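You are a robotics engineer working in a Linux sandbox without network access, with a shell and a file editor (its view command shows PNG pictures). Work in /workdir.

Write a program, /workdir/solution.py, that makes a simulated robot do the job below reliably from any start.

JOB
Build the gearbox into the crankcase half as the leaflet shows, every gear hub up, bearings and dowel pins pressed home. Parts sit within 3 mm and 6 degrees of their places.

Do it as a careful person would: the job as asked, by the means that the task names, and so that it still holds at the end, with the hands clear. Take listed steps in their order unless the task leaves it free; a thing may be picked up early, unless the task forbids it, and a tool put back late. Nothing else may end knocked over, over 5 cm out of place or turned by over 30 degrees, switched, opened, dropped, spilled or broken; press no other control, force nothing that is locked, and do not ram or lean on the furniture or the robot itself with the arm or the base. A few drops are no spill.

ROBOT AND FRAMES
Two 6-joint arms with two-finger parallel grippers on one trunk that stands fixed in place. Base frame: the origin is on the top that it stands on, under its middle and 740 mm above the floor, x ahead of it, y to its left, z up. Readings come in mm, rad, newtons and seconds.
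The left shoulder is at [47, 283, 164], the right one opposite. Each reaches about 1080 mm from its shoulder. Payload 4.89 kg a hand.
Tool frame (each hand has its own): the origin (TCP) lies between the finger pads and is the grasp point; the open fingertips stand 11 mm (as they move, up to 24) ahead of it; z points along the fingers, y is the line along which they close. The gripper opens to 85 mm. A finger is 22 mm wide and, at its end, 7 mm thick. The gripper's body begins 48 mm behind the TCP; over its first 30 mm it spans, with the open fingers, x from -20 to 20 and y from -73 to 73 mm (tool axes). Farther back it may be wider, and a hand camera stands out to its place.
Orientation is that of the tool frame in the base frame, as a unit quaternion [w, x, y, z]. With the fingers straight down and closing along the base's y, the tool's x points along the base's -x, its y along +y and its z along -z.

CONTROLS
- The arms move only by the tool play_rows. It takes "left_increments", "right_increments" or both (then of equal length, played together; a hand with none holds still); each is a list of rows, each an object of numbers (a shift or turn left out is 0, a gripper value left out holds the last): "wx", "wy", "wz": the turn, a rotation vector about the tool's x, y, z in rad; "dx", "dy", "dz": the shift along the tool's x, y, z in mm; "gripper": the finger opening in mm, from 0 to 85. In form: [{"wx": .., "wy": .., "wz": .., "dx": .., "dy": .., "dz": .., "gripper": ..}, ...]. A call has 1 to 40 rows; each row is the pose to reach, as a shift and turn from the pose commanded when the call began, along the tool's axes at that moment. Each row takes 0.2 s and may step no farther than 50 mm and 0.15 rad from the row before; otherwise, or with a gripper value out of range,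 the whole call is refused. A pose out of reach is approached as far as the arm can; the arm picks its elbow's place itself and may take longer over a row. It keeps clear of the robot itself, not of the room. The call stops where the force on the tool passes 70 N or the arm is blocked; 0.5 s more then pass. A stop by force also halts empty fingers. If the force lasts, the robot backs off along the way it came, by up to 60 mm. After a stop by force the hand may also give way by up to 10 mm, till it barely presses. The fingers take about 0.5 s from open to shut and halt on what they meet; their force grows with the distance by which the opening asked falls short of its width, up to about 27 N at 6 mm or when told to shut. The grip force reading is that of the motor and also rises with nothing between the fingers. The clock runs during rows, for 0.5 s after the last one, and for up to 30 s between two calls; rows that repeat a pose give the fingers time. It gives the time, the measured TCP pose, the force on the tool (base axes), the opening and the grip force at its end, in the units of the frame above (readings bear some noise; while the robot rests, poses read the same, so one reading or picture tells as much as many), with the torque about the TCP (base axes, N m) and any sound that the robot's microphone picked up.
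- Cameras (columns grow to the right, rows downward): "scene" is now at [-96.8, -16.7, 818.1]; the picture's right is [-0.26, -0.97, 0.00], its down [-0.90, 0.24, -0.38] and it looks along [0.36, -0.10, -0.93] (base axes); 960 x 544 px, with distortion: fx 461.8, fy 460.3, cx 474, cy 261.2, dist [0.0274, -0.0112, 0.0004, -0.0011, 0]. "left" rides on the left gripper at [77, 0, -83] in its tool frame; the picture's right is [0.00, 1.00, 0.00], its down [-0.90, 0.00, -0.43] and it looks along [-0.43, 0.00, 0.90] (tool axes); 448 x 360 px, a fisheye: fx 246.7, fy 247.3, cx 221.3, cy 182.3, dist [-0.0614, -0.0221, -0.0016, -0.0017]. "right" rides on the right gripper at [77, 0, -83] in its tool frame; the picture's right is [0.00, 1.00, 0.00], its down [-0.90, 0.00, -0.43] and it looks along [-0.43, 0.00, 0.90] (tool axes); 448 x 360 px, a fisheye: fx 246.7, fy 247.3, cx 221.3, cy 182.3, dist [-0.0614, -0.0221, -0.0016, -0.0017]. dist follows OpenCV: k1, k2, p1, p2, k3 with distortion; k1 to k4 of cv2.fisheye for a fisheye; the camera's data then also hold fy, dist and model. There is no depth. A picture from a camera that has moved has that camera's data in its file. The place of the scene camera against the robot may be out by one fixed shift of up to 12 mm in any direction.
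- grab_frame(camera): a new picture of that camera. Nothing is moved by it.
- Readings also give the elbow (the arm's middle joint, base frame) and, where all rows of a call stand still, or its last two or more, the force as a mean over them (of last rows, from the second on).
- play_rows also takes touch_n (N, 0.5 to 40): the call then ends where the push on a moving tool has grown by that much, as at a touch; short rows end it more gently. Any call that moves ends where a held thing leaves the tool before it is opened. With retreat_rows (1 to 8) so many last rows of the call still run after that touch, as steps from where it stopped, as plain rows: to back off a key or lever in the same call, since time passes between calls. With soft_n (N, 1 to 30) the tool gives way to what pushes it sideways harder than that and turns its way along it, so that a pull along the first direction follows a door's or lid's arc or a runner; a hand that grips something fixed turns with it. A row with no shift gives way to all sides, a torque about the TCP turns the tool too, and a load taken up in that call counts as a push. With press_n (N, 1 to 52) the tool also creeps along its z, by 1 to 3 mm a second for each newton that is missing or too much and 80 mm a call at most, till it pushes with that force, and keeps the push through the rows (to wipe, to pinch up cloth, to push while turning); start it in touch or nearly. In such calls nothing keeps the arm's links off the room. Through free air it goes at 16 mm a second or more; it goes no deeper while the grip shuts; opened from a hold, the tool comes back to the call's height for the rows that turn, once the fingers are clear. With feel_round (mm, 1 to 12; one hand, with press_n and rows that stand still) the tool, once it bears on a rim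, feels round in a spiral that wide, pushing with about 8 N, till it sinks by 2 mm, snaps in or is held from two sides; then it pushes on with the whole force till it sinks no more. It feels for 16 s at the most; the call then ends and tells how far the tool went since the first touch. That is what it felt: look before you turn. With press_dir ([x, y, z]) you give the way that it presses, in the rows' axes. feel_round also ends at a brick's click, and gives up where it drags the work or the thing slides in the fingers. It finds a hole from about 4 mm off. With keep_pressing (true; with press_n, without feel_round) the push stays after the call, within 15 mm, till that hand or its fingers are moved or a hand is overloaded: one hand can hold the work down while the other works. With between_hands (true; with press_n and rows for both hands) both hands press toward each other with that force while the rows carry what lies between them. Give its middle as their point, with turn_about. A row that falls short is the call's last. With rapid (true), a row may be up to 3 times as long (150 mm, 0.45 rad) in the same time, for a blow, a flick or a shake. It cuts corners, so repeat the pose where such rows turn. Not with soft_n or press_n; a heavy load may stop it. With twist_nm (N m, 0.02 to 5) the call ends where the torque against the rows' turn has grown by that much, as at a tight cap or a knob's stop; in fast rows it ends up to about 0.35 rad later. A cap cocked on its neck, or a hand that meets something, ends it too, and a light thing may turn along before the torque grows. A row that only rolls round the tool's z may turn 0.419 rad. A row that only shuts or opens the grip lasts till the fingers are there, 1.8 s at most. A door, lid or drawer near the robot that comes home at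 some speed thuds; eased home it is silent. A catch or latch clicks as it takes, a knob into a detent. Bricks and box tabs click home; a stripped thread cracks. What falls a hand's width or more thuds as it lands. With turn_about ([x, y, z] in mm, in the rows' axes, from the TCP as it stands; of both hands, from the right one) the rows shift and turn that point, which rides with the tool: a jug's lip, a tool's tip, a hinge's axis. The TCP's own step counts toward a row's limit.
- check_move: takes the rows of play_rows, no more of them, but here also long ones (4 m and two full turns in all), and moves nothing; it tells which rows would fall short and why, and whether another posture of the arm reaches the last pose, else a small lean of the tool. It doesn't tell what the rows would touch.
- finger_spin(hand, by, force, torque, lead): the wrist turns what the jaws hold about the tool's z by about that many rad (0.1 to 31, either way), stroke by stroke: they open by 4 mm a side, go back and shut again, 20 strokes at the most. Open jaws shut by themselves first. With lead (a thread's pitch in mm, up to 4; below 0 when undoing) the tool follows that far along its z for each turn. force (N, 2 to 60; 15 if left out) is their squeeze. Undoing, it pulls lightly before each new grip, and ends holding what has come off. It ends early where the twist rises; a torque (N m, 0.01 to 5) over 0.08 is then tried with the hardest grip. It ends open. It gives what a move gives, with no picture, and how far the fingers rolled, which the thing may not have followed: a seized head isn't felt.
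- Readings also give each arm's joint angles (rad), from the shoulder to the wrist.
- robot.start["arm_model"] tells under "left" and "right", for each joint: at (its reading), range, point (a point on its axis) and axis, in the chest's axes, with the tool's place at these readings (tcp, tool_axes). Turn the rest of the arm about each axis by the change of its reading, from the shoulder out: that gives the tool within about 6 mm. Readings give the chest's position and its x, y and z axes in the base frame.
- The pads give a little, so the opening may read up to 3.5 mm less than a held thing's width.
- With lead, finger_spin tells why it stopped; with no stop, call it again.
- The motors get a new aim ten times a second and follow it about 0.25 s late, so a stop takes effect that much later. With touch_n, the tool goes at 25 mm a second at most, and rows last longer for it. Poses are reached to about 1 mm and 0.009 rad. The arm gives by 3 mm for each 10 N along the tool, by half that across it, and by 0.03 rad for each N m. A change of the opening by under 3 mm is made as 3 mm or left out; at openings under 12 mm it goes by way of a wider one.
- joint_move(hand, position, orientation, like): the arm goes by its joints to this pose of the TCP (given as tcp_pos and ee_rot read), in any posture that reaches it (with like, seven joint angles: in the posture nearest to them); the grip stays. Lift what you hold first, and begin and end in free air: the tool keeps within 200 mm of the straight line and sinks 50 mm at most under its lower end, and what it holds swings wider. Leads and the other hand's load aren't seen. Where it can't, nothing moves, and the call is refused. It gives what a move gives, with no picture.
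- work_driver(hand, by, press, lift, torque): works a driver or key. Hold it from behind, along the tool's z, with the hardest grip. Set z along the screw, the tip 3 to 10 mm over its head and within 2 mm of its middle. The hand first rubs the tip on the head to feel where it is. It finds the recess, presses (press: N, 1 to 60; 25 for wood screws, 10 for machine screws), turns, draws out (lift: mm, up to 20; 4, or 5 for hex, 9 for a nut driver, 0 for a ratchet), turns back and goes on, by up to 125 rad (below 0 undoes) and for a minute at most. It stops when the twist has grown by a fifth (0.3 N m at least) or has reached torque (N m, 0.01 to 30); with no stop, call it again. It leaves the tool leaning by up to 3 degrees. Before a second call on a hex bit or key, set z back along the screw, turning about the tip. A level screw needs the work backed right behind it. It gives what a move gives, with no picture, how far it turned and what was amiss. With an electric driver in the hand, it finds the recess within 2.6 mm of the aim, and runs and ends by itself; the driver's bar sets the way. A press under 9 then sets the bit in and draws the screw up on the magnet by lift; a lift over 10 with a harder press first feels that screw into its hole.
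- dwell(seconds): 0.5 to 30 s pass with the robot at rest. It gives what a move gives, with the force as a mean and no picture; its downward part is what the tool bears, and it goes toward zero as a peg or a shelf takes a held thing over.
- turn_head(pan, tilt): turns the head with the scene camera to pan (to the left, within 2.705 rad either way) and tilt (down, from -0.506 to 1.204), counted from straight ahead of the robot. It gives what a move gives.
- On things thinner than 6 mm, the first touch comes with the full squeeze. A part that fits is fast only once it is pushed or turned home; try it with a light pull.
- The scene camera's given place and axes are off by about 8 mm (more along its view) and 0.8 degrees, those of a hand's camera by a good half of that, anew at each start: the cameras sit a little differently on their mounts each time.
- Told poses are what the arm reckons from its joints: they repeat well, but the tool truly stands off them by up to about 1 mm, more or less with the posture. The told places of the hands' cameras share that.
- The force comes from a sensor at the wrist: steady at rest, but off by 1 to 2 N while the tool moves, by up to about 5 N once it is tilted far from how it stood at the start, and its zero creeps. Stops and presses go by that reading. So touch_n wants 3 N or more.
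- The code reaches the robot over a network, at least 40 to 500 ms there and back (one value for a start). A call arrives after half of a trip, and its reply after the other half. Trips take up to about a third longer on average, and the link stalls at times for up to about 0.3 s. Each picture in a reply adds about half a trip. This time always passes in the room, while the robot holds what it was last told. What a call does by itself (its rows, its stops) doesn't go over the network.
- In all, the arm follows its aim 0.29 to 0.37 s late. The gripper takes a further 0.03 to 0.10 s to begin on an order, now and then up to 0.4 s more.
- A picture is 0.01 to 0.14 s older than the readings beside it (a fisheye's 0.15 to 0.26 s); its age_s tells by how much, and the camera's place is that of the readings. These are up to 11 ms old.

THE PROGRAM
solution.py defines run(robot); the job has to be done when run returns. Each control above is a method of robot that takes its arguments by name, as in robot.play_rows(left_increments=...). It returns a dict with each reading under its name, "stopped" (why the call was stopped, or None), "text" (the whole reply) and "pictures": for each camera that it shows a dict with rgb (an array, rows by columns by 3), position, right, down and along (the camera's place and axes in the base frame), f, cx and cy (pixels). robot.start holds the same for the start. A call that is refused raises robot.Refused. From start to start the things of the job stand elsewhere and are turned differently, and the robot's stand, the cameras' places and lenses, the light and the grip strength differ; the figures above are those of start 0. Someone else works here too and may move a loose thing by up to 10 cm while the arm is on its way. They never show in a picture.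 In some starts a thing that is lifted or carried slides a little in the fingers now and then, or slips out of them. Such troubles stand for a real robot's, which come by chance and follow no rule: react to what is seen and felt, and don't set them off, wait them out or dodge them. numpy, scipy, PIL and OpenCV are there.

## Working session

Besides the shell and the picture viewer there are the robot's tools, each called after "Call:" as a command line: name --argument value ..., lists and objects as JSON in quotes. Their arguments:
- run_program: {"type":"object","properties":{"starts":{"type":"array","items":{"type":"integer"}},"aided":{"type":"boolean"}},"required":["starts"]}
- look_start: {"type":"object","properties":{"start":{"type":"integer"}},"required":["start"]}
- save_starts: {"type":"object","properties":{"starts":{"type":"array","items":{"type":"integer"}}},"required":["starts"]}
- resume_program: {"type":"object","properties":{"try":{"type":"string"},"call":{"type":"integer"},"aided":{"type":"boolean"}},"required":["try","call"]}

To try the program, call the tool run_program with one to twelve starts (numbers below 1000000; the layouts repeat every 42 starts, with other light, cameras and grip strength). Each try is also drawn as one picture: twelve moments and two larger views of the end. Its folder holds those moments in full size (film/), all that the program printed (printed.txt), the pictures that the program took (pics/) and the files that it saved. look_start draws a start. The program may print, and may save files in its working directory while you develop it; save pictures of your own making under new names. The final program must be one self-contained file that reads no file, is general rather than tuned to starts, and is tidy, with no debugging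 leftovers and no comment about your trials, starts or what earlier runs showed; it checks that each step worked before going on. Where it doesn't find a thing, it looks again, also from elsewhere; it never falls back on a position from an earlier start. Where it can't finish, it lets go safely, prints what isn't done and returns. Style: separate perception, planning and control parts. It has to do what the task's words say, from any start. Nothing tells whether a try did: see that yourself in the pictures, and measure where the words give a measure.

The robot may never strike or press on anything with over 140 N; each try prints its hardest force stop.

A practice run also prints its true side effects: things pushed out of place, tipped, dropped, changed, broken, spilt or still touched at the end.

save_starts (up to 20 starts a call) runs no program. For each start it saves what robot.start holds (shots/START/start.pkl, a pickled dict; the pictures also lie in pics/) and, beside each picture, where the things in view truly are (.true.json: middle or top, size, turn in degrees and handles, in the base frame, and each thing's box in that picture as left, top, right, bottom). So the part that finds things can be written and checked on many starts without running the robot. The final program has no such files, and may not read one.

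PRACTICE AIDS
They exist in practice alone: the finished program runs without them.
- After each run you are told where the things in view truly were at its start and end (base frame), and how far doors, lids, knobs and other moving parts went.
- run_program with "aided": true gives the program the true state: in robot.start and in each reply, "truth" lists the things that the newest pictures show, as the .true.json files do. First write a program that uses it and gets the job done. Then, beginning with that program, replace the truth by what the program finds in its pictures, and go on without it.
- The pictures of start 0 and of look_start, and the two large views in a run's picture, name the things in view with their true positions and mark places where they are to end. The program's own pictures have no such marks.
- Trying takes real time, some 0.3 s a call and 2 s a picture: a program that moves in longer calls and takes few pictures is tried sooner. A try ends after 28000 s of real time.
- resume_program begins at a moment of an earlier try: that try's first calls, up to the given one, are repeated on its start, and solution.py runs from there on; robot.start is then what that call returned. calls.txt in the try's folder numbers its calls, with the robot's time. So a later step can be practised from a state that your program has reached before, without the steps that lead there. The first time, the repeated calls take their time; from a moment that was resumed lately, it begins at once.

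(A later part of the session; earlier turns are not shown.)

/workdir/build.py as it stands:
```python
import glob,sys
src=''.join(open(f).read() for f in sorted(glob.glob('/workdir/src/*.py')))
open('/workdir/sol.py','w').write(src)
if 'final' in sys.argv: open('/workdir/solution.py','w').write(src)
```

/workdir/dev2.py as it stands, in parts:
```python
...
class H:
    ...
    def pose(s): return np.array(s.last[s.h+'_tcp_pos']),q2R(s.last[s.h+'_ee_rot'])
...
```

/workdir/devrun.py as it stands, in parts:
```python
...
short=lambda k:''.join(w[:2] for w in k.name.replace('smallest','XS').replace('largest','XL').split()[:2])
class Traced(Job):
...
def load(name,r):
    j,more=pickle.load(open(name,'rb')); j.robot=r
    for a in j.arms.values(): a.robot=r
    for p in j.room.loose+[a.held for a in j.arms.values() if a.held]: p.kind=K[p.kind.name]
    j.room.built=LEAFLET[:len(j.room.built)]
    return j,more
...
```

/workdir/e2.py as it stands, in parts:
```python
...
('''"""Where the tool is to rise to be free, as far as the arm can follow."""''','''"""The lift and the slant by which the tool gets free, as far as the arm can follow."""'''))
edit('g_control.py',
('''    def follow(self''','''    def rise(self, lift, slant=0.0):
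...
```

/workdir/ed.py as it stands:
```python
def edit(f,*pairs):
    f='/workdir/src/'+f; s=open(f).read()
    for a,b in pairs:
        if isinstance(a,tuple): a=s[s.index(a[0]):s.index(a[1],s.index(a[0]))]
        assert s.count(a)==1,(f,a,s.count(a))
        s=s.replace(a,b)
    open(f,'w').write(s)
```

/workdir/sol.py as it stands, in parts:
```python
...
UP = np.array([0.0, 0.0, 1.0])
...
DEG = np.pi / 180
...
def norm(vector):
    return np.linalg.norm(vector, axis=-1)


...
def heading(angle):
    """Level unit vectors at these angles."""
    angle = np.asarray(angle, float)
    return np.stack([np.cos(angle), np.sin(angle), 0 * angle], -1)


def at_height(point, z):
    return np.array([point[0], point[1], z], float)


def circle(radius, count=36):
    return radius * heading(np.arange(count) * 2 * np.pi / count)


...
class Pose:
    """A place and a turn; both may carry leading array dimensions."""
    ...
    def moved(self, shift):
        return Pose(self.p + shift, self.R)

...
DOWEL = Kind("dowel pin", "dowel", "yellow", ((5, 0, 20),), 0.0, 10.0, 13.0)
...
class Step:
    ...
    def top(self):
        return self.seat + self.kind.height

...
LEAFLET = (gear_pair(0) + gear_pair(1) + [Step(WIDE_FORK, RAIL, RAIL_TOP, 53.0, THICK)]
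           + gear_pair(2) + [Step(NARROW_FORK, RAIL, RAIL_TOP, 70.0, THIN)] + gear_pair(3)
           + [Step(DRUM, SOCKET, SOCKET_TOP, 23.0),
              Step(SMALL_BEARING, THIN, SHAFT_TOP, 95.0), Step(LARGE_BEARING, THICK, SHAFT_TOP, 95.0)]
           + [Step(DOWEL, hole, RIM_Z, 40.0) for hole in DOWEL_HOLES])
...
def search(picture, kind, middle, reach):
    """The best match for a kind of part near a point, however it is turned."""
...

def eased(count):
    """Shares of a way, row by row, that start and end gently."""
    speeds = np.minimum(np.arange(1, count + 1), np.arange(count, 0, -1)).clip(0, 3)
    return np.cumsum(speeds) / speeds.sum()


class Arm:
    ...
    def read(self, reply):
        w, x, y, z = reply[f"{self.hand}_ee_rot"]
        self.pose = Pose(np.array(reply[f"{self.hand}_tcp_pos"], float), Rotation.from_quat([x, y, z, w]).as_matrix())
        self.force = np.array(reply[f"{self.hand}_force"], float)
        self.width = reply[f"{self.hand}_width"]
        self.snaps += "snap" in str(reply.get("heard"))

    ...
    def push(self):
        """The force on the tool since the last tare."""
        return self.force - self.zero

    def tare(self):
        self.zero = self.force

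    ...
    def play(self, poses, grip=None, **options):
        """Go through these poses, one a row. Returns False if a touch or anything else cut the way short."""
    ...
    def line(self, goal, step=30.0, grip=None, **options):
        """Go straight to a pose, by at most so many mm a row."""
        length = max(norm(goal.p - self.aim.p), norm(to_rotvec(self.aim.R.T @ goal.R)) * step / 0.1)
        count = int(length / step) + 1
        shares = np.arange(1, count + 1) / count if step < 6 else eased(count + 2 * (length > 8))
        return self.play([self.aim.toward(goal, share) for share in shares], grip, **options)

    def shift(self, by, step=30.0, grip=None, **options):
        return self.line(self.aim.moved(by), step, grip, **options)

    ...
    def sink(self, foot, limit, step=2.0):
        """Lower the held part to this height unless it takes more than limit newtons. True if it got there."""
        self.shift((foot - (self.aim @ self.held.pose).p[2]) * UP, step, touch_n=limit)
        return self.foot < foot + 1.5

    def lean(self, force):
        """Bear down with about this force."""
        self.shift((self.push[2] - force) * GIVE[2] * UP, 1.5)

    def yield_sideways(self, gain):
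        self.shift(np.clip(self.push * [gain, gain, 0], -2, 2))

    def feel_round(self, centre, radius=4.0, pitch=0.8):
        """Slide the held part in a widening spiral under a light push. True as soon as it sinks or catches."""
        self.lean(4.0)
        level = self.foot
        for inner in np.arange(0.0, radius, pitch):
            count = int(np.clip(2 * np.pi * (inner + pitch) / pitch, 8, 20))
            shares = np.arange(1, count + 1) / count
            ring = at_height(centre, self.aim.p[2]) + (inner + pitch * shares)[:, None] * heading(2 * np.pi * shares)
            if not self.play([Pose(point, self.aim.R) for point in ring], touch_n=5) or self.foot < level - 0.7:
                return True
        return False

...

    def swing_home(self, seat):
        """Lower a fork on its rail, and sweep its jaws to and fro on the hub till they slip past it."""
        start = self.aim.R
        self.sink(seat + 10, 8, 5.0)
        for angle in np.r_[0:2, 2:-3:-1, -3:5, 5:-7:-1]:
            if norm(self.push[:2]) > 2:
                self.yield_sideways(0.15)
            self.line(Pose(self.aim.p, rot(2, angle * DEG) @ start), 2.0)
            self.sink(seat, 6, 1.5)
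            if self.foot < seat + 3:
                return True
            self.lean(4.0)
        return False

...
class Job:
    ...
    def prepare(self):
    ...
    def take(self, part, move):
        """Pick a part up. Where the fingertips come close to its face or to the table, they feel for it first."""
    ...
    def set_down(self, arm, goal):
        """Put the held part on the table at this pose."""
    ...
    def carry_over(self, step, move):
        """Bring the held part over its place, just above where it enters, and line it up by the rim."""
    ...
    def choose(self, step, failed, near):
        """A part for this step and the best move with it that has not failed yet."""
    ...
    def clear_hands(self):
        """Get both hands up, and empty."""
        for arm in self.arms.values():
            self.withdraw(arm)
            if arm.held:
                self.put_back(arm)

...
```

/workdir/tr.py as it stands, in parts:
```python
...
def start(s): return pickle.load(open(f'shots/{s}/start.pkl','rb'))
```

View /workdir/v/a.png

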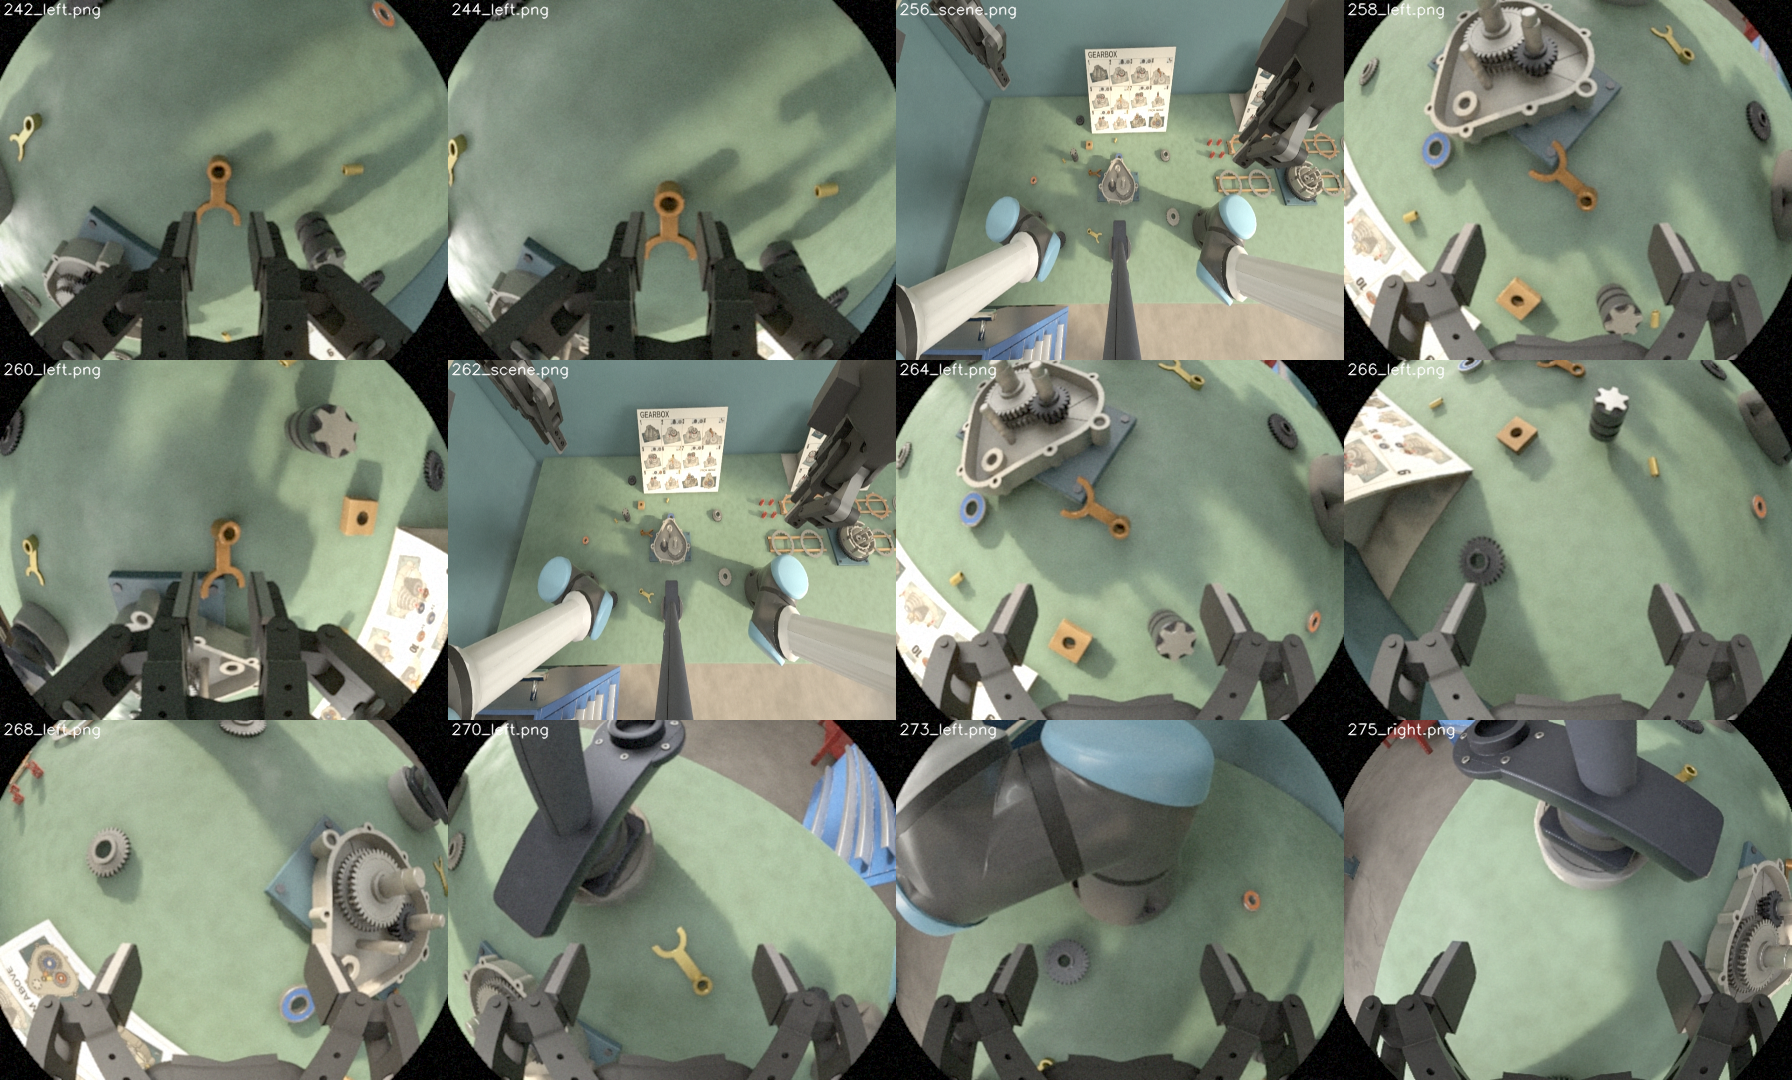

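```bash
cd /workdir && cp solution.py keep_v1.py && grep -c "does not go into" runs/02*/log.txt | grep -v ":0"; for f in $(grep -l "dowel pin does not go into" runs/02[1-3]*/log.txt | head -2); do echo $f; grep -B62 -m1 "dowel pin does not go into" $f | sed -n '/found/,$p' | cut -c1-110; done
```

```text
runs/020_start1/log.txt:1
runs/020_start2/log.txt:1
runs/023_start43/log.txt:4
runs/023_start57/log.txt:1
runs/023_start75/log.txt:1
runs/023_start81/log.txt:2
runs/023_start43/log.txt
   found 0.91 [-1.1 -0.2 -0. ] -0.5 grasp z 27.0 n 2
      [485] l n8t4 [180.6, 398.0, 31.6] F [-0.4, 0.6, 1.7] w 28.1 t 973.1  
      [486] l n6t3 [180.4, 397.9, 25.2] F [-1.2, 0.2, 2.1] w 28.1 t 975.3 TOUCH 
      [487] l n1 [180.8, 397.9, 27.2] F [-1.0, 0.1, 1.5] w 28.1 t 976.4  
      [488] l n2 [180.8, 397.9, 27.2] F [-0.8, 0.2, 1.3] w 9.9 t 977.9  
      [489] l n6 [198.3, 381.9, 101.9] F [-0.8, 0.5, 0.5] w 9.9 t 980.0  
      [490] l n12 [357.0, 218.0, 103.6] F [-0.6, 0.8, 1.4] w 9.9 t 983.5  
      [491] l n15t4 [357.2, 218.0, 33.4] F [-0.5, 0.5, 1.5] w 9.9 t 987.4  
      [492] l n8t3 [357.4, 218.2, 27.0] F [-0.4, 0.4, 1.9] w 9.9 t 990.2 TOUCH 
      [493] l n1 [357.4, 218.2, 27.1] F [-0.5, 0.4, 2.0] w 9.9 t 991.3  
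      [494] l n2 [357.5, 218.2, 27.0] F [-0.5, 0.4, 1.6] w 19.5 t 992.9  
      [495] l n6 [357.2, 218.1, 100.5] F [-0.8, 0.3, 0.9] w 19.5 t 995.0  
dowel pin: left fit cost 2.9 at [345.3 228.1   5. ] drop 0.0 tilt 45 cpu 3 t 995.0
      [496] l n3 [358.0, 217.1, 101.4] F [-1.1, 0.3, 1.5] w 28.3 t 999.4  
      [497] pic left #74
      [498] l n5 [358.2, 215.9, 58.1] F [-0.8, 0.6, 2.0] w 28.3 t 1002.0  
      [499] pic left #75
      [500] l n1 [358.2, 216.1, 58.2] F [-0.7, 0.5, 1.9] w 28.3 t 1003.8  
      [501] l n1 [356.8, 216.3, 58.0] F [-0.6, 0.8, 1.8] w 28.3 t 1005.0  
   found 0.89 [-1.1  0.2 -0. ] -0.2 grasp z 26.3 n 2
      [502] l n6t4 [356.9, 215.8, 30.3] F [-0.6, 0.2, 1.8] w 28.3 t 1007.1  
      [503] l n6t3 [357.2, 215.9, 24.6] F [-0.7, 0.1, 2.0] w 28.3 t 1009.3 TOUCH 
      [504] l n1 [356.9, 215.7, 25.5] F [-0.5, 0.0, 1.7] w 28.3 t 1010.4  
      [505] l n2 [357.2, 215.6, 25.6] F [-0.7, 0.2, 1.9] w 9.6 t 1011.9  
      [506] l n6 [356.9, 215.8, 101.2] F [-0.8, 0.5, 0.6] w 9.6 t 1014.1  
      [507] l n31 [304.9, 295.5, 101.5] F [-0.1, 0.3, 2.0] w 9.6 t 1021.4  
      [508] l n4t6 [304.8, 295.6, 83.7] F [-0.8, 0.7, 1.6] w 9.6 t 1023.1  
      [509] pic left #76
      [510] l n1 [307.0, 296.0, 83.6] F [-0.6, 0.8, 1.8] w 9.6 t 1024.7  
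      [511] l n1 [306.7, 295.9, 83.6] F [-0.8, 0.9, 1.8] w 9.6 t 1025.8  
   inhand [ 0.3 -0.7 -1.1] 2 0.0
      [512] l n7t10 [306.5, 295.2, 75.4] F [-0.3, 0.8, 2.9] w 9.6 t 1028.2 TOUCH 
      [513] l n2 [306.5, 295.4, 75.5] F [-2.0, 2.3, 9.9] w 9.6 t 1029.7  
      [514] l n1 [306.5, 295.3, 75.5] F [-1.9, 2.2, 9.9] w 9.6 t 1030.8  
      [515] l n2t10 [306.6, 295.0, 75.4] F [-0.2, 0.7, 2.6] w 9.6 t 1032.4 TOUCH 
      [516] l n2 [306.6, 295.2, 75.5] F [-2.3, 1.7, 9.7] w 9.6 t 1033.8  
      [517] l n1 [306.6, 295.2, 75.5] F [-0.7, 0.1, 8.9] w 9.6 t 1034.9  
      [518] l n1t10 [306.6, 295.2, 75.5] F [-1.5, -0.1, 12.4] w 9.6 t 1036.1  
      [519] l n1 [306.6, 295.3, 75.5] F [-0.8, -0.3, 9.0] w 9.6 t 1037.3  
      [520] l n1 [306.6, 295.4, 75.6] F [0.4, -0.3, 5.3] w 9.6 t 1038.5  
      [521] l n8t5 [306.6, 295.2, 75.6] F [-0.2, 1.7, 2.6] w 9.6 t 1041.1 TOUCH 
      [522] l n3t10 [306.6, 295.0, 75.5] F [-0.4, 1.0, 2.4] w 9.6 t 1042.5 TOUCH 
      [523] l n2 [306.6, 294.9, 75.4] F [-3.8, 4.1, 9.9] w 9.6 t 1043.8  
      [524] l n1 [306.5, 295.0, 75.5] F [-2.5, 2.4, 9.8] w 9.6 t 1044.9  
      [525] l n2t10 [306.5, 295.0, 75.4] F [-3.0, 0.7, 19.3] w 9.6 t 1046.2  
      [526] l n2 [306.5, 295.2, 75.5] F [-0.5, 0.2, 9.0] w 9.6 t 1047.6  
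the dowel pin does not go into its place; trying again
runs/023_start57/log.txt
   found 0.87 [-0.4  0.9 -0. ] 0.4 grasp z 26.3 n 3
      [494] l n6t4 [429.6, 129.1, 30.7] F [0.2, -0.9, 2.6] w 27.9 t 957.6  
      [495] l n6t3 [429.5, 129.1, 24.9] F [0.2, -0.6, 3.6] w 27.9 t 959.5 TOUCH 
      [496] l n1 [429.8, 129.1, 25.6] F [0.8, -0.8, 1.9] w 27.9 t 960.5  
      [497] l n2 [429.8, 129.1, 25.6] F [0.6, -0.6, 2.5] w 10.1 t 961.8  
      [498] l n6 [429.7, 129.1, 101.6] F [0.7, -1.1, 1.4] w 10.1 t 963.7  
      [499] l n26 [265.8, 257.2, 101.0] F [2.0, -0.2, -1.2] w 10.1 t 969.8  
      [500] l n4t6 [265.8, 257.3, 82.8] F [1.8, -0.4, -0.3] w 10.1 t 971.4  
      [501] pic left #74
      [502] l n1 [268.7, 255.5, 82.6] F [1.7, 0.5, -1.1] w 10.1 t 972.5  
      [503] l n1 [268.7, 255.1, 82.6] F [1.7, 0.0, -1.3] w 10.1 t 973.5  
   inhand [-0.7 -0.2 -1.4] 2 0.0
      [504] l n7t10 [267.9, 255.0, 75.4] F [1.7, -0.1, -1.0] w 10.1 t 975.5 TOUCH 
      [505] l n2 [267.8, 255.1, 75.4] F [0.2, 0.6, 7.7] w 10.1 t 976.6  
      [506] l n1 [267.8, 255.1, 75.4] F [0.0, 0.6, 7.8] w 10.1 t 977.5  
      [507] l n2t10 [268.5, 256.6, 74.0] F [1.6, 4.1, 15.0] w 10.1 t 978.7  
      [508] l n2 [268.4, 256.4, 74.1] F [3.2, 3.3, 3.2] w 10.1 t 979.8  
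      [509] l n1 [268.4, 256.3, 74.1] F [2.9, 3.0, 3.3] w 10.1 t 980.7  
      [510] l n2t10 [268.2, 256.6, 73.8] F [1.5, 0.3, -0.1] w 10.1 t 982.1 TOUCH 
      [511] l n2 [268.2, 256.2, 74.0] F [3.6, 0.3, 6.3] w 10.1 t 983.2  
      [512] l n1 [268.3, 256.3, 73.9] F [1.2, 0.1, 7.0] w 10.1 t 984.2  
      [513] l n1t10 [268.4, 256.4, 73.9] F [1.3, 0.1, 6.8] w 10.1 t 985.1  
      [514] l n1 [268.4, 256.4, 73.9] F [1.2, 0.0, 6.9] w 10.1 t 986.0  
      [515] l n1 [268.4, 256.4, 73.9] F [1.5, 0.4, 6.9] w 10.1 t 986.9  
      [516] l n8t5 [268.3, 255.7, 74.4] F [1.7, 0.0, 3.4] w 10.1 t 989.3 TOUCH 
      [517] l n1t10 [268.5, 255.7, 74.3] F [-0.5, 2.8, 10.5] w 10.1 t 990.2  
      [518] l n1 [268.5, 255.6, 74.3] F [0.1, 3.0, 7.6] w 10.1 t 991.2  
      [519] l n1 [268.5, 255.8, 74.3] F [0.8, -0.1, 7.1] w 10.1 t 992.1  
      [520] l n1t10 [268.9, 256.1, 74.1] F [1.4, 1.1, 10.4] w 10.1 t 993.0  
      [521] l n1 [269.0, 256.3, 74.0] F [1.3, 0.4, 7.1] w 10.1 t 993.9  
the dowel pin does not go into its place; trying again
```

```bash
cd /workdir && cat > b4.py <<'E'
from data import *
import re
for f in sorted(glob.glob('runs/02[0-3]*/log.txt')):
    L=open(f).read().split('\n'); run=f.split('/')[1]; shots=None; kind=None
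    for i,l in enumerate(L):
        if re.match(r'^[a-z].*: (left|right) ',l): kind=l.split(':')[0]; head=l
        if kind=='dowel pin' and l.startswith('   inhand'):
            if shots is None: shots=pickle.load(open(f'runs/{run}/shots.pkl','rb'))[0]
            row=lambda l:np.array(eval(re.search(r' (\[-?\d+\.\d.*?\]) F',l).group(1)))
            k=max(j for j in range(i) if ' pic ' in L[j]); s=shots[int(L[k].split('#')[1])]; h=s['cam']; w,x,y,z=s['state'][h+'_ee_rot']; R=Rotation.from_quat([x,y,z,w]).as_matrix()
            aim=row(L[i-1]) if ' pic ' not in L[i-1] else row(L[i-2]); before=row(L[k-1])
            j=next(j for j in range(i+1,len(L)) if not L[j].startswith('      [')); ok=L[j].startswith('   lowered')
            if 'DROP' in L[j]: continue
            end=row(L[j-2]); Y=R[:,1]; X=np.cross(Y,UP)*np.sign(np.cross(Y,UP)@R[:,0])
            print(run,h[0],'lean',round(np.arcsin(R[2,0])/DEG),'refit',np.array([(aim-before)@X,(aim-before)@Y]),'end',np.array([(end-aim)@X,(end-aim)@Y,end[2]-aim[2]]),j-i,ok,l[9:])
E
python b4.py
```

```text
020_start1 l lean -45 refit [-1.8 -1.2] end [ 1.7  0.8 -7.3] 20 False  [-0.2  0.8 -1.3] 3 0.0
020_start1 l lean 45 refit [2.  0.5] end [ -0.5  -0.3 -13.5] 7 True  [0.5 1.1 1. ] 2 0.0
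020_start10 r lean 45 refit [-0.9  1.2] end [ -1.   -1.3 -15.1] 10 True  [0.1 1.  0.8] 179 0.0
020_start10 r lean 0 refit [-1.   0.1] end [  2.6   1.  -15.7] 23 True  [ 0.4  0.4 -0.3] 1 0.0
020_start15 l lean -45 refit [-2.1 -2.4] end [  0.    0.7 -15.2] 5 True  [0.2 0.3 0.3] 3 0.0
020_start2 l lean -45 refit [-1.   1.6] end [  0.1  -0.8 -15.3] 8 True  [ 1.5  0.3 -0.9] 3 0.0
020_start2 l lean -45 refit [ 2. -1.] end [ 0.7 -3.  -8.4] 9 False  [-0.1 -1.   0.6] 178 0.0
020_start2 l lean -45 refit [ 2.5 -1.3] end [ -1.3  -0.1 -15.9] 23 True  [ 0.7 -0.2  0.5] 178 0.0
020_start21 r lean -45 refit [ 0.6 -0.7] end [  0.1   0.4 -12.9] 6 True  [ 0.1  1.5 -2. ] 3 0.0
020_start21 l lean 45 refit [0.6 1.3] end [  1.5  -1.4 -15.1] 14 True  [ 1.8 -1.2  0.9] 179 0.0
020_start25 r lean -45 refit [0. 0.] end [ -0.   -0.1 -15. ] 6 True  [ 0.7  1.2 -0.6] 177 0.0
020_start25 r lean 0 refit [1.1 0. ] end [  0.7  -0.3 -15.2] 7 True  [-0.8  0.2  0.2] 0 0.0
020_start3 l lean -45 refit [-2.  -0.5] end [  0.5   0.5 -15.2] 7 True  [-0.   0.2 -0.3] 179 0.0
023_start43 l lean -45 refit [0.9 1.5] end [ -0.5  -0.4 -15.5] 6 True  [0.1 0.2 1.1] 1 0.0
023_start43 l lean -45 refit [-0.3 -1.9] end [ 0.9  0.2 -8.2] 16 False  [ 0.3 -0.7 -1.1] 2 0.0
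023_start43 r lean -45 refit [1.1 0.2] end [-1.2 -0.5 -6.6] 18 False  [ 1.8 -1.2 -2.5] 2 0.0
023_start43 l lean 0 refit [-0.9 -1.7] end [-0.5 -0.6 -8.9] 17 False  [-1.  -1.2  0.4] 177 0.0
023_start43 l lean 0 refit [-0.8 -1.8] end [-0.1 -1.  -9.4] 16 False  [ 0.2 -0.8  0.5] 178 0.0
023_start43 r lean 0 refit [-0.5 -1. ] end [ -0.    0.7 -15.6] 10 True  [ 0.9 -0.2  0.5] 177 0.0
023_start45 l lean -45 refit [-0.4  1.3] end [  0.5  -0.1 -13.7] 6 True  [ 0.1  1.2 -1.1] 178 0.0
023_start47 l lean -45 refit [0.8 0.4] end [ -0.5  -0.4 -14.1] 6 True  [ 0.1  0.6 -0.9] 180 0.0
023_start57 l lean -45 refit [0.1 3.6] end [ 0.9 -0.5 -8.5] 19 False  [-0.7 -0.2 -1.4] 2 0.0
023_start57 l lean -45 refit [-0.3  2.1] end [  0.6  -0.5 -15. ] 8 True  [ 0.5  0.6 -1.1] 3 0.0
023_start60 l lean -45 refit [-0.6  0.8] end [  0.8  -0.3 -13.1] 7 True  [ 0.   0.1 -1.9] 1 0.0
023_start60 l lean -44 refit [0. 0.] end [ -1.1   1.1 -16.7] 23 True  [-0.  -0.5  0.7] 178 0.0
023_start75 r lean -56 refit [0. 0.] end [  0.4   0.6 -14.2] 6 True  [ 0.5  0.8 -1. ] 176 0.0
023_start76 l lean -45 refit [-0.8 -1.3] end [ -0.2   1.2 -14.8] 7 True  [ 0.   1.3 -1. ] 179 0.0
023_start80 l lean -45 refit [-2.2  0.8] end [  0.6  -0.2 -14.1] 6 True  [ 0.7  0.8 -0.4] 178 0.0
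023_start80 r lean -45 refit [0. 0.] end [ -0.8  -0.2 -13.6] 7 True  None None None
023_start81 l lean -45 refit [0.7 0.6] end [ 0.7  2.  -7.6] 18 False  [ 0.9  1.  -1.8] 178 0.0
023_start81 r lean -45 refit [1.5 0.7] end [ -0.1  -0.  -14. ] 6 True  [-0.2  0.1 -1.8] 1 0.0
```

```bash
cd /workdir && cat > old_thread.py <<'E'
from sol import *
def feel_round(self, centre, radius=4.0, pitch=0.8):
    self.lean(4.0)
    level = self.foot
    for inner in np.arange(0.0, radius, pitch):
        count = int(np.clip(2 * np.pi * (inner + pitch) / pitch, 8, 20))
        shares = np.arange(1, count + 1) / count
        ring = at_height(centre, self.aim.p[2]) + (inner + pitch * shares)[:, None] * heading(2 * np.pi * shares)
        if not self.play([Pose(point, self.aim.R) for point in ring], touch_n=5) or self.foot < level - 0.7:
            return True
    return False
def thread(self, foot):
    centre, blocked = self.aim.p.copy(), []
    for _ in range(10):
        if self.sink(foot, 10):
            if norm(self.push[:2]) > 2: self.yield_sideways(0.17)
            return True
        self.lean(8)
        tries = sum(abs(level - self.foot) < 0.6 for level in blocked)
        blocked.append(self.foot)
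        if tries >= 4: break
        if self.push[2] > 5 and (norm(self.push[:2]) < 1.6 or tries == 2):
            if not feel_round(self,centre): break
        else: self.yield_sideways(0.25)
    return False
E
python - <<'E'
from ed import edit
edit('g_control.py',
(("    def feel_round","    def swing_home"),'''    def tap_round(self, spots):
        """Lift the held part and set it down lightly at one spot after another. True as soon as it sinks in."""
        level = self.pose.p[2]
        for spot in spots:
            way = [at_height(self.aim.p, level + 1.5)] + [at_height(spot, level + z) for z in np.arange(1.5, -4, -1)]
            self.play([Pose(point, self.aim.R) for point in way], touch_n=4)
            if self.pose.p[2] < level - 1.0:
                return True
        return False

    def thread(self, foot):
        """Work the held part down to this height, onto a shaft or into a hole. True if it got there."""
        spots, blocked = iter(self.aim.p + TAPS), []
        light = self.held.kind is DOWEL         # a harder push would turn it in the fingers
        for _ in range(12):
            if self.sink(foot, *((6, 1.2) if light else (10, 2.0))):
                if norm(self.push[:2]) > 2:
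                    self.yield_sideways(0.17)
                return True
            self.lean(6 if light else 8)
            tries = sum(abs(level - self.foot) < 0.6 for level in blocked)
            blocked.append(self.foot)
            if tries % 3 < 2 and norm(self.push[:2]) > 1.6:
                self.yield_sideways(0.25)
            elif not self.tap_round(spots):
                break
        return False

'''),
("""

def eased(count):""","""TAPS = np.vstack([circle(1.1, 6), circle(2.1, 11), circle(0.6, 4), circle(3.0, 14)])   # where to try round an aim


def eased(count):"""))
E
python build.py; cat > x1.py <<'E'
from devrun import *
import old_thread
@logged
def run(r):
    j=Traced(r); j.prepare(); rng=np.random.default_rng(int(r.start['left_tcp_pos'][0]*10))
    for step in (LEAFLET[13],LEAFLET[14],LEAFLET[4],LEAFLET[12],LEAFLET[11]):
      for method in rng.permutation(['old','new']) if step.kind is DOWEL else [rng.choice(['old','new','new'])]:
        try:
            for _ in range(3):
                part,move=j.choose(step,[],None); j.take(part,move); arm=j.arms[move.hand]
                if move.fits: break
                j.set_down(arm,move.goal)
            j.carry_over(step,move); top=arm.aim
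            through={"dowel":step.entry-4.5}.get(step.kind.family,step.entry-7)
            for trial in range(4):
                off=(0 if trial==0 else 1.4)*heading(rng.uniform(0,6.3)); arm.line(top.moved(off)); arm.tare(); n=r.n; t=r.last['time']
                ok=arm.thread(through) if method=='new' else old_thread.thread(arm,through)
                print('RESULT',short(step.kind),method,trial,ok,r.n-n,round(r.last['time']-t),'lean',round(np.arccos(-top.R[2,2].clip(-1,1))/DEG),'off',off[:2],'end',(arm.pose.p-top.p))
                arm.shift((top.p[2]-arm.aim.p[2])*UP,4.0)
            j.clear_hands()
        except Trouble as e: print('TROUBLE',e); j.clear_hands()
E
cat > solution.py <<'E'
import sys; sys.path.insert(0,"/workdir")
from x1 import run
E
```

```text
(no output)
```

Call:
run_program --starts '[100,102,107,110]'

```text
start 100: the program ran to its end; ended at 770 s after 378 calls; force stops 0; side effects: none; picture: runs/025_start100/film.png
truly, at the start (base frame, mm): smallest black gear middle [310.0, 542.0, 9.0], turned -134.0 degrees; largest silver gear middle [491.0, -163.0, 9.0], turned -140.0 degrees; small black gear middle [279.0, 355.0, 9.0], turned -110.0 degrees; large silver gear middle [287.0, -91.0, 9.0], turned -133.0 degrees; large black gear middle [371.0, 284.0, 9.0], turned 8.0 degrees; small silver gear middle [154.0, -202.0, 9.0], turned 26.0 degrees; largest black gear middle [363.0, 393.0, 9.0], turned 156.0 degrees; smallest silver gear middle [160.0, 96.0, 9.0], turned -157.0 degrees; wide shift fork middle [485.0, 441.0, 8.0], turned 168.0 degrees; narrow shift fork middle [393.0, 52.0, 8.0], turned 144.0 degrees; shift drum middle [404.0, 495.0, 35.0], turned -178.0 degrees; small ball bearing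 middle [284.0, 432.0, 5.0], turned -12.0 degrees; large ball bearing middle [178.0, 12.0, 6.0], turned -101.0 degrees; dowel pin middle [189.0, 350.0, 5.0], turned -49.0 degrees; dowel pin middle [329.0, 465.0, 5.0], turned -93.0 degrees; gearbox leaflet middle [578.0, 145.0, 133.0], turned -91.0 degrees
truly, at the end (base frame, mm): smallest black gear middle [310.0, 542.0, 9.0], turned -134.0 degrees; largest silver gear middle [491.0, -163.0, 9.0], turned -140.0 degrees; small black gear middle [279.0, 355.0, 9.0], turned -110.0 degrees; large silver gear middle [287.0, -91.0, 9.0], turned -133.0 degrees; large black gear middle [371.0, 284.0, 9.0], turned 8.0 degrees; small silver gear middle [154.0, -202.0, 9.0], turned 26.0 degrees; largest black gear middle [363.0, 393.0, 9.0], turned 156.0 degrees; smallest silver gear middle [160.0, 96.0, 9.0], turned -157.0 degrees; wide shift fork middle [351.0, -204.0, 8.0], turned 168.0 degrees; narrow shift fork middle [393.0, 52.0, 8.0], turned 144.0 degrees; shift drum middle [404.0, 495.0, 35.0], turned -178.0 degrees; small ball bearing middle [429.0, -265.0, 5.0], turned -13.0 degrees; large ball bearing middle [193.0, -22.0, 6.0], turned -73.0 degrees; dowel pin middle [378.0, 575.0, 5.0], turned -153.0 degrees; dowel pin middle [329.0, 465.0, 5.0], turned -93.0 degrees; red spring middle [443.0, -345.0, 14.0], turned 90.0 degrees

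start 102: the program ran to its end; ended at 926 s after 457 calls; force stops 0; side effects: none; picture: runs/025_start102/film.png
truly, at the start (base frame, mm): smallest black gear middle [479.0, 249.0, 9.0], turned 142.0 degrees; largest silver gear middle [457.0, -131.0, 9.0], turned 138.0 degrees; small black gear middle [379.0, 496.0, 9.0], turned -161.0 degrees; large silver gear middle [182.0, 91.0, 9.0], turned 59.0 degrees; large black gear middle [360.0, 413.0, 9.0], turned 2.0 degrees; small silver gear middle [203.0, -160.0, 9.0], turned 22.0 degrees; largest black gear middle [194.0, 200.0, 9.0], turned 3.0 degrees; smallest silver gear middle [434.0, -13.0, 9.0], turned -42.0 degrees; wide shift fork middle [463.0, 188.0, 8.0], turned -169.0 degrees; narrow shift fork middle [499.0, 519.0, 8.0], turned 4.0 degrees; shift drum middle [444.0, 441.0, 35.0], turned -10.0 degrees; small ball bearing middle [384.0, 350.0, 5.0], turned -86.0 degrees; large ball bearing middle [442.0, 88.0, 6.0], turned 101.0 degrees; dowel pin middle [440.0, 642.0, 5.0], turned 13.0 degrees; dowel pin middle [295.0, 349.0, 5.0], turned -177.0 degrees; gearbox leaflet middle [648.0, 202.0, 133.0], turned -91.0 degrees
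truly, at the end (base frame, mm): smallest black gear middle [479.0, 249.0, 9.0], turned 142.0 degrees; largest silver gear middle [457.0, -131.0, 9.0], turned 138.0 degrees; small black gear middle [379.0, 496.0, 9.0], turned -161.0 degrees; large silver gear middle [182.0, 91.0, 9.0], turned 59.0 degrees; large black gear middle [360.0, 413.0, 9.0], turned 2.0 degrees; small silver gear middle [203.0, -160.0, 9.0], turned 22.0 degrees; largest black gear middle [194.0, 200.0, 9.0], turned 3.0 degrees; smallest silver gear middle [434.0, -13.0, 9.0], turned -42.0 degrees; wide shift fork middle [469.0, 187.0, 8.0], turned -170.0 degrees; narrow shift fork middle [499.0, 519.0, 8.0], turned 4.0 degrees; shift drum middle [444.0, 441.0, 35.0], turned -10.0 degrees; small ball bearing middle [384.0, 588.0, 5.0], turned -84.0 degrees; large ball bearing middle [324.0, 9.0, 6.0], turned 104.0 degrees; dowel pin middle [445.0, 649.0, 5.0], turned -16.0 degrees; dowel pin middle [295.0, 349.0, 5.0], turned -177.0 degrees

start 107: the program ran to its end; ended at 1278 s after 630 calls; force stops 0; side effects: none; picture: runs/025_start107/film.png
truly, at the start (base frame, mm): smallest black gear middle [172.0, 262.0, 9.0], turned 137.0 degrees; largest silver gear middle [421.0, -161.0, 9.0], turned 7.0 degrees; small black gear middle [479.0, 317.0, 9.0], turned -131.0 degrees; large silver gear middle [223.0, -17.0, 9.0], turned -90.0 degrees; large black gear middle [326.0, 40.0, 9.0], turned -126.0 degrees; small silver gear middle [211.0, -162.0, 9.0], turned -70.0 degrees; largest black gear middle [421.0, 405.0, 9.0], turned 1.0 degrees; smallest silver gear middle [175.0, 135.0, 9.0], turned -148.0 degrees; wide shift fork middle [482.0, 147.0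, 8.0], turned -71.0 degrees; narrow shift fork middle [361.0, 542.0, 8.0], turned -30.0 degrees; shift drum middle [426.0, 225.0, 35.0], turned 28.0 degrees; small ball bearing middle [519.0, 550.0, 5.0], turned -39.0 degrees; large ball bearing middle [403.0, 32.0, 6.0], turned 37.0 degrees; dowel pin middle [546.0, 480.0, 5.0], turned 109.0 degrees; dowel pin middle [225.0, 524.0, 5.0], turned -128.0 degrees; gearbox leaflet middle [635.0, 209.0, 133.0], turned -89.0 degrees
truly, at the end (base frame, mm): smallest black gear middle [172.0, 262.0, 9.0], turned 137.0 degrees; largest silver gear middle [421.0, -161.0, 9.0], turned 7.0 degrees; small black gear middle [479.0, 317.0, 9.0], turned -131.0 degrees; large silver gear middle [223.0, -17.0, 9.0], turned -90.0 degrees; large black gear middle [326.0, 40.0, 9.0], turned -126.0 degrees; small silver gear middle [211.0, -162.0, 9.0], turned -70.0 degrees; largest black gear middle [421.0, 405.0, 9.0], turned 1.0 degrees; smallest silver gear middle [175.0, 135.0, 9.0], turned -148.0 degrees; wide shift fork middle [364.0, 649.0, 8.0], turned -71.0 degrees; narrow shift fork middle [361.0, 542.0, 8.0], turned -30.0 degrees; shift drum middle [426.0, 225.0, 35.0], turned 28.0 degrees; small ball bearing middle [465.0, 509.0, 5.0], turned -43.0 degrees; large ball bearing middle [426.0, 28.0, 6.0], turned 43.0 degrees; dowel pin middle [546.0, 480.0, 5.0], turned 109.0 degrees; dowel pin middle [445.0, 590.0, 5.0], turned 156.0 degrees; gearbox leaflet middle [635.0, 209.0, 133.0], turned -89.0 degrees

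start 110: the program ran to its end; ended at 928 s after 486 calls; force stops 0; side effects: none; picture: runs/025_start110/film.png
truly, at the start (base frame, mm): smallest black gear middle [127.0, 243.0, 9.0], turned -84.0 degrees; largest silver gear middle [305.0, -514.0, 9.0], turned 80.0 degrees; small black gear middle [64.0, -68.0, 9.0], turned -175.0 degrees; large silver gear middle [95.0, -223.0, 9.0], turned -71.0 degrees; large black gear middle [365.0, -130.0, 9.0], turned -61.0 degrees; small silver gear middle [232.0, -359.0, 9.0], turned -37.0 degrees; largest black gear middle [97.0, 123.0, 9.0], turned -132.0 degrees; smallest silver gear middle [323.0, -235.0, 9.0], turned -143.0 degrees; wide shift fork middle [447.0, 153.0, 8.0], turned -14.0 degrees; narrow shift fork middle [324.0, 68.0, 8.0], turned 156.0 degrees; shift drum middle [238.0, -269.0, 35.0], turned -55.0 degrees; small ball bearing middle [337.0, -36.0, 5.0], turned 8.0 degrees; large ball bearing middle [346.0, -334.0, 6.0], turned 16.0 degrees; dowel pin middle [245.0, 138.0, 5.0], turned -154.0 degrees; dowel pin middle [363.0, 208.0, 5.0], turned -50.0 degrees; gearbox leaflet middle [546.0, -117.0, 133.0], turned -91.0 degrees
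truly, at the end (base frame, mm): smallest black gear middle [127.0, 243.0, 9.0], turned -84.0 degrees; largest silver gear middle [305.0, -514.0, 9.0], turned 80.0 degrees; small black gear middle [64.0, -68.0, 9.0], turned -175.0 degrees; large silver gear middle [95.0, -223.0, 9.0], turned -71.0 degrees; large black gear middle [365.0, -130.0, 9.0], turned -61.0 degrees; small silver gear middle [232.0, -359.0, 9.0], turned -37.0 degrees; largest black gear middle [97.0, 123.0, 9.0], turned -132.0 degrees; smallest silver gear middle [323.0, -235.0, 9.0], turned -143.0 degrees; wide shift fork middle [343.0, 248.0, 8.0], turned -15.0 degrees; narrow shift fork middle [324.0, 68.0, 8.0], turned 156.0 degrees; shift drum middle [238.0, -269.0, 35.0], turned -55.0 degrees; small ball bearing middle [381.0, 349.0, 5.0], turned 10.0 degrees; large ball bearing middle [386.0, -431.0, 6.0], turned 16.0 degrees; dowel pin middle [263.0, 149.0, 5.0], turned -17.0 degrees; dowel pin middle [419.0, 180.0, 5.0], turned 128.0 degrees
```

```bash
cd /workdir; grep -h "RESULT\|TROUBLE\|Error" runs/025*/log.txt | cut -c1-120
```

```text
TROUBLE the left arm fell short
RESULT dopi old 0 True 13 18 lean 45 off [-0.  0.] end [ -1.9  -1.4 -12.1]
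RESULT dopi old 1 False 19 29 lean 45 off [ 1.1 -0.8] end [ 0.5 -1.5 -8.6]
RESULT dopi old 2 False 15 34 lean 45 off [-0.4  1.3] end [ 4.9  0.9 -8.4]
RESULT dopi old 3 False 11 28 lean 45 off [0.3 1.4] end [ 5.6  0.9 -8.2]
RESULT dopi new 0 True 6 11 lean 45 off [0. 0.] end [  0.4   0.9 -13.1]
RESULT dopi new 1 True 12 24 lean 45 off [-0.5 -1.3] end [  0.7   1.  -12.8]
RESULT dopi new 2 True 5 8 lean 45 off [-1.3  0.5] end [  0.6   1.1 -13. ]
RESULT dopi new 3 True 6 12 lean 45 off [ 1.3 -0.6] end [  1.1   1.1 -13.2]
RESULT dopi old 0 True 4 6 lean 45 off [0. 0.] end [  0.5   0.7 -11.6]
RESULT dopi old 1 True 5 6 lean 45 off [ 1.4 -0.1] end [  0.7   0.4 -11.8]
RESULT dopi old 2 True 4 6 lean 45 off [1.4 0.2] end [  1.    0.5 -12.1]
RESULT dopi old 3 True 2 3 lean 45 off [-1.1  0.9] end [  0.5   0.7 -12.5]
RESULT wish new 0 True 1 4 lean 0 off [ 0. -0.] end [  0.4  -0.5 -28.9]
RESULT wish new 1 True 2 5 lean 0 off [-0.9  1.1] end [ -0.   -0.1 -28.5]
RESULT wish new 2 True 5 8 lean 0 off [-0.6  1.3] end [  0.2  -0.1 -28.5]
RESULT wish new 3 True 7 10 lean 0 off [0.9 1.1] end [  0.6  -0.3 -28.9]
RESULT laba new 0 True 2 3 lean 0 off [-0.  0.] end [  0.5  -0.4 -15. ]
RESULT laba new 1 True 2 3 lean 0 off [-0.5 -1.3] end [  0.4  -0.5 -14.1]
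RESULT laba new 2 True 1 2 lean 0 off [ 0.8 -1.1] end [  0.8  -0.8 -15.4]
RESULT laba new 3 True 1 2 lean 0 off [ 1.2 -0.7] end [  1.2  -0.4 -14.8]
RESULT smba old 0 True 2 3 lean 0 off [ 0. -0.] end [  0.8   0.3 -15. ]
RESULT smba old 1 True 1 2 lean 0 off [1.2 0.7] end [  1.2   0.5 -14.9]
RESULT smba old 2 True 2 3 lean 0 off [ 1.4 -0.4] end [  1.3   0.2 -15. ]
RESULT smba old 3 True 5 7 lean 0 off [0.2 1.4] end [  1.2   0.5 -14.7]
RESULT dopi old 0 True 4 6 lean 45 off [-0. -0.] end [ -0.3   1.1 -11.8]
RESULT dopi old 1 True 1 2 lean 45 off [-0.9  1. ] end [ -0.3   1.2 -12. ]
RESULT dopi old 2 True 1 2 lean 45 off [-1.4  0.2] end [ -1.    0.7 -12.2]
RESULT dopi old 3 True 18 29 lean 45 off [1.3 0.4] end [  0.5   0.9 -12.7]
RESULT dopi new 0 True 7 13 lean 45 off [-0. -0.] end [ -0.1   1.3 -12.1]
RESULT dopi new 1 False 39 73 lean 45 off [1.1 0.9] end [ 4.  -1.8 -6.7]
RESULT dopi new 2 True 4 7 lean 45 off [-0.7  1.2] end [ -0.3   0.9 -12.6]
RESULT dopi new 3 True 13 27 lean 45 off [-0.2 -1.4] end [ -0.3   1.1 -12.7]
RESULT dopi old 0 True 1 2 lean 45 off [-0. -0.] end [  0.8   0.6 -12.7]
RESULT dopi old 1 True 4 6 lean 45 off [1.4 0.1] end [  1.    0.5 -12. ]
RESULT dopi old 2 True 12 16 lean 45 off [ 0.8 -1.1] end [  1.    0.5 -12.2]
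RESULT dopi old 3 True 7 9 lean 45 off [1.3 0.4] end [  1.2   0.7 -11.8]
RESULT dopi new 0 True 12 25 lean 45 off [ 0. -0.] end [  1.1   2.  -12. ]
RESULT dopi new 1 False 39 74 lean 45 off [-0.4 -1.3] end [ 2.7 -3.2 -6.9]
RESULT dopi new 2 True 6 11 lean 45 off [-1.2  0.8] end [  0.7   1.6 -12.9]
RESULT dopi new 3 True 16 30 lean 45 off [ 1.2 -0.8] end [  1.    1.7 -12. ]
TROUBLE the wide shift fork has slipped out
RESULT laba new 0 True 4 6 lean 0 off [-0. -0.] end [  0.6   0.7 -14.9]
RESULT laba new 1 True 4 6 lean 0 off [ 0.5 -1.3] end [  0.7   0.5 -14.3]
RESULT laba new 2 True 2 4 lean 0 off [0.8 1.2] end [  0.9   1.  -14.5]
RESULT laba new 3 True 2 4 lean 0 off [-1.   0.9] end [  0.3   1.  -13.7]
RESULT smba new 0 True 4 6 lean 0 off [ 0. -0.] end [  0.3   1.4 -14.1]
RESULT smba new 1 True 8 11 lean 0 off [ 0.2 -1.4] end [  0.1   1.2 -14.5]
RESULT smba new 2 True 10 14 lean 0 off [ 0.5 -1.3] end [  0.6   1.2 -13.8]
RESULT smba new 3 True 1 2 lean 0 off [-0.2  1.4] end [  0.5   1.3 -13.6]
RESULT dopi new 0 True 9 20 lean 45 off [-0. -0.] end [  0.5  -0.6 -11.3]
RESULT dopi new 1 True 21 48 lean 45 off [-1.2  0.6] end [  0.2  -0.7 -11.2]
RESULT dopi new 2 False 39 84 lean 45 off [-0.1  1.4] end [ 2.5 -0.4 -8.4]
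RESULT dopi new 3 True 7 16 lean 45 off [ 1.3 -0.5] end [  1.    0.1 -11.2]
RESULT dopi old 0 True 1 2 lean 45 off [-0.  0.] end [  0.4   0.4 -12.1]
RESULT dopi old 1 True 2 4 lean 45 off [-0.4  1.3] end [  0.3   0.6 -12.3]
RESULT dopi old 2 True 2 4 lean 45 off [1.4 0.3] end [  1.    0.4 -12.5]
RESULT dopi old 3 True 5 8 lean 45 off [ 0.2 -1.4] end [  0.7   0.1 -12. ]
RESULT dopi new 0 False 42 74 lean 45 off [-0.  0.] end [-3.3 -1.7 -7.8]
RESULT dopi new 1 True 4 7 lean 45 off [-0.4  1.3] end [  0.4  -0.5 -11.1]
RESULT dopi new 2 False 43 69 lean 45 off [ 1.1 -0.9] end [ 3.3 -3.  -8.2]
RESULT dopi new 3 True 19 38 lean 45 off [-0.8  1.2] end [ -0.2  -1.3 -11.9]
RESULT dopi old 0 True 4 6 lean 45 off [-0. -0.] end [ -0.3   0.8 -12.3]
RESULT dopi old 1 False 15 22 lean 45 off [-1.3 -0.6] end [-1.1 -1.1 -7.4]
RESULT dopi old 2 False 18 32 lean 45 off [-0.2 -1.4] end [-0.1 -2.6 -7.4]
RESULT dopi old 3 False 21 39 lean 45 off [ 1.2 -0.7] end [ 0.3 -1.5 -7.6]
RESULT wish new 0 True 2 5 lean 0 off [0. 0.] end [ -0.9   0.5 -29.5]
RESULT wish new 1 True 5 9 lean 0 off [-0.1 -1.4] end [ -0.9   0.7 -29.8]
RESULT wish new 2 True 7 12 lean 0 off [1.4 0.1] end [ -0.5   0.9 -28.8]
RESULT wish new 3 True 5 9 lean 0 off [ 1.4 -0.3] end [ -0.3   1.1 -29.6]
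RESULT laba new 0 False 37 61 lean 1 off [-0. -0.] end [ 1.  -2.2 -6.8]
RESULT laba new 1 True 7 10 lean 1 off [1.4 0.3] end [  0.7   0.7 -14.1]
RESULT laba new 2 True 28 45 lean 1 off [1.3 0.5] end [  0.8   0.9 -15.3]
RESULT laba new 3 True 1 3 lean 1 off [0.1 1.4] end [  0.9   1.  -14.8]
RESULT smba new 0 True 4 6 lean 0 off [-0.  0.] end [  0.9   0.8 -13.4]
RESULT smba new 1 True 1 2 lean 0 off [-0.6  1.3] end [  0.7   1.1 -13.8]
RESULT smba new 2 True 2 4 lean 0 off [-1.2  0.8] end [  0.5   1.  -14.2]
RESULT smba new 3 True 5 8 lean 0 off [1.4 0.4] end [  1.5   0.8 -13.4]
RESULT dopi old 0 True 1 2 lean 45 off [-0.  0.] end [ -0.1   0.  -13.1]
RESULT dopi old 1 True 2 3 lean 45 off [ 0.4 -1.3] end [  0.3  -0.8 -12.1]
RESULT dopi old 2 True 1 2 lean 45 off [ 1.1 -0.9] end [  0.5  -0.6 -12.9]
RESULT dopi old 3 True 2 3 lean 45 off [-0.5 -1.3] end [  0.4  -0.5 -12.4]
RESULT dopi new 0 True 9 18 lean 45 off [0. 0.] end [  1.2  -1.7 -12.6]
RESULT dopi new 1 True 1 3 lean 45 off [ 0.2 -1.4] end [  0.7  -1.8 -12.4]
RESULT dopi new 2 True 36 74 lean 45 off [0.6 1.2] end [  1.5  -1.6 -11.7]
RESULT dopi new 3 True 22 42 lean 45 off [-0.   1.4] end [  1.5  -1.7 -12.4]
RESULT dopi new 0 False 46 70 lean 45 off [ 0. -0.] end [ 3.2 -2.6 -8.8]
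RESULT dopi new 1 False 39 64 lean 45 off [1.4 0.3] end [ 4.6 -2.7 -8.7]
RESULT dopi new 2 False 48 77 lean 45 off [-0.8 -1.2] end [ 1.9 -3.3 -8.8]
RESULT dopi new 3 True 1 3 lean 45 off [-0.9  1. ] end [ -0.3   0.4 -11.4]
TROUBLE the dowel pin is not where it was
RESULT wish new 0 True 2 5 lean 0 off [0. 0.] end [  0.7  -0.6 -30.1]
RESULT wish new 1 True 2 5 lean 0 off [-1.3 -0.5] end [  0.5  -0.6 -29.5]
RESULT wish new 2 True 5 8 lean 0 off [-0.4  1.3] end [  0.9   0.  -28.7]
RESULT wish new 3 True 2 5 lean 0 off [-0.2 -1.4] end [  0.5  -0.8 -28.4]
RESULT laba new 0 True 1 2 lean 0 off [-0. -0.] end [  0.   -0.3 -14.4]
RESULT laba new 1 True 2 4 lean 0 off [-1.4  0.3] end [ -0.5  -0.  -14.6]
RESULT laba new 2 True 2 3 lean 0 off [-0.7 -1.2] end [ -0.3  -0.3 -14.3]
RESULT laba new 3 True 2 3 lean 0 off [-0.9 -1.1] end [ -0.6  -0.3 -14.6]
RESULT smba new 0 True 1 2 lean 0 off [0. 0.] end [ -0.1  -0.3 -14.9]
RESULT smba new 1 True 4 6 lean 0 off [ 0.1 -1.4] end [ -0.2  -0.4 -14.4]
RESULT smba new 2 True 23 34 lean 0 off [-0.4  1.4] end [  0.1  -0.3 -14.3]
RESULT smba new 3 True 7 9 lean 0 off [-1.  1.] end [ -0.2  -0.1 -15.1]
```

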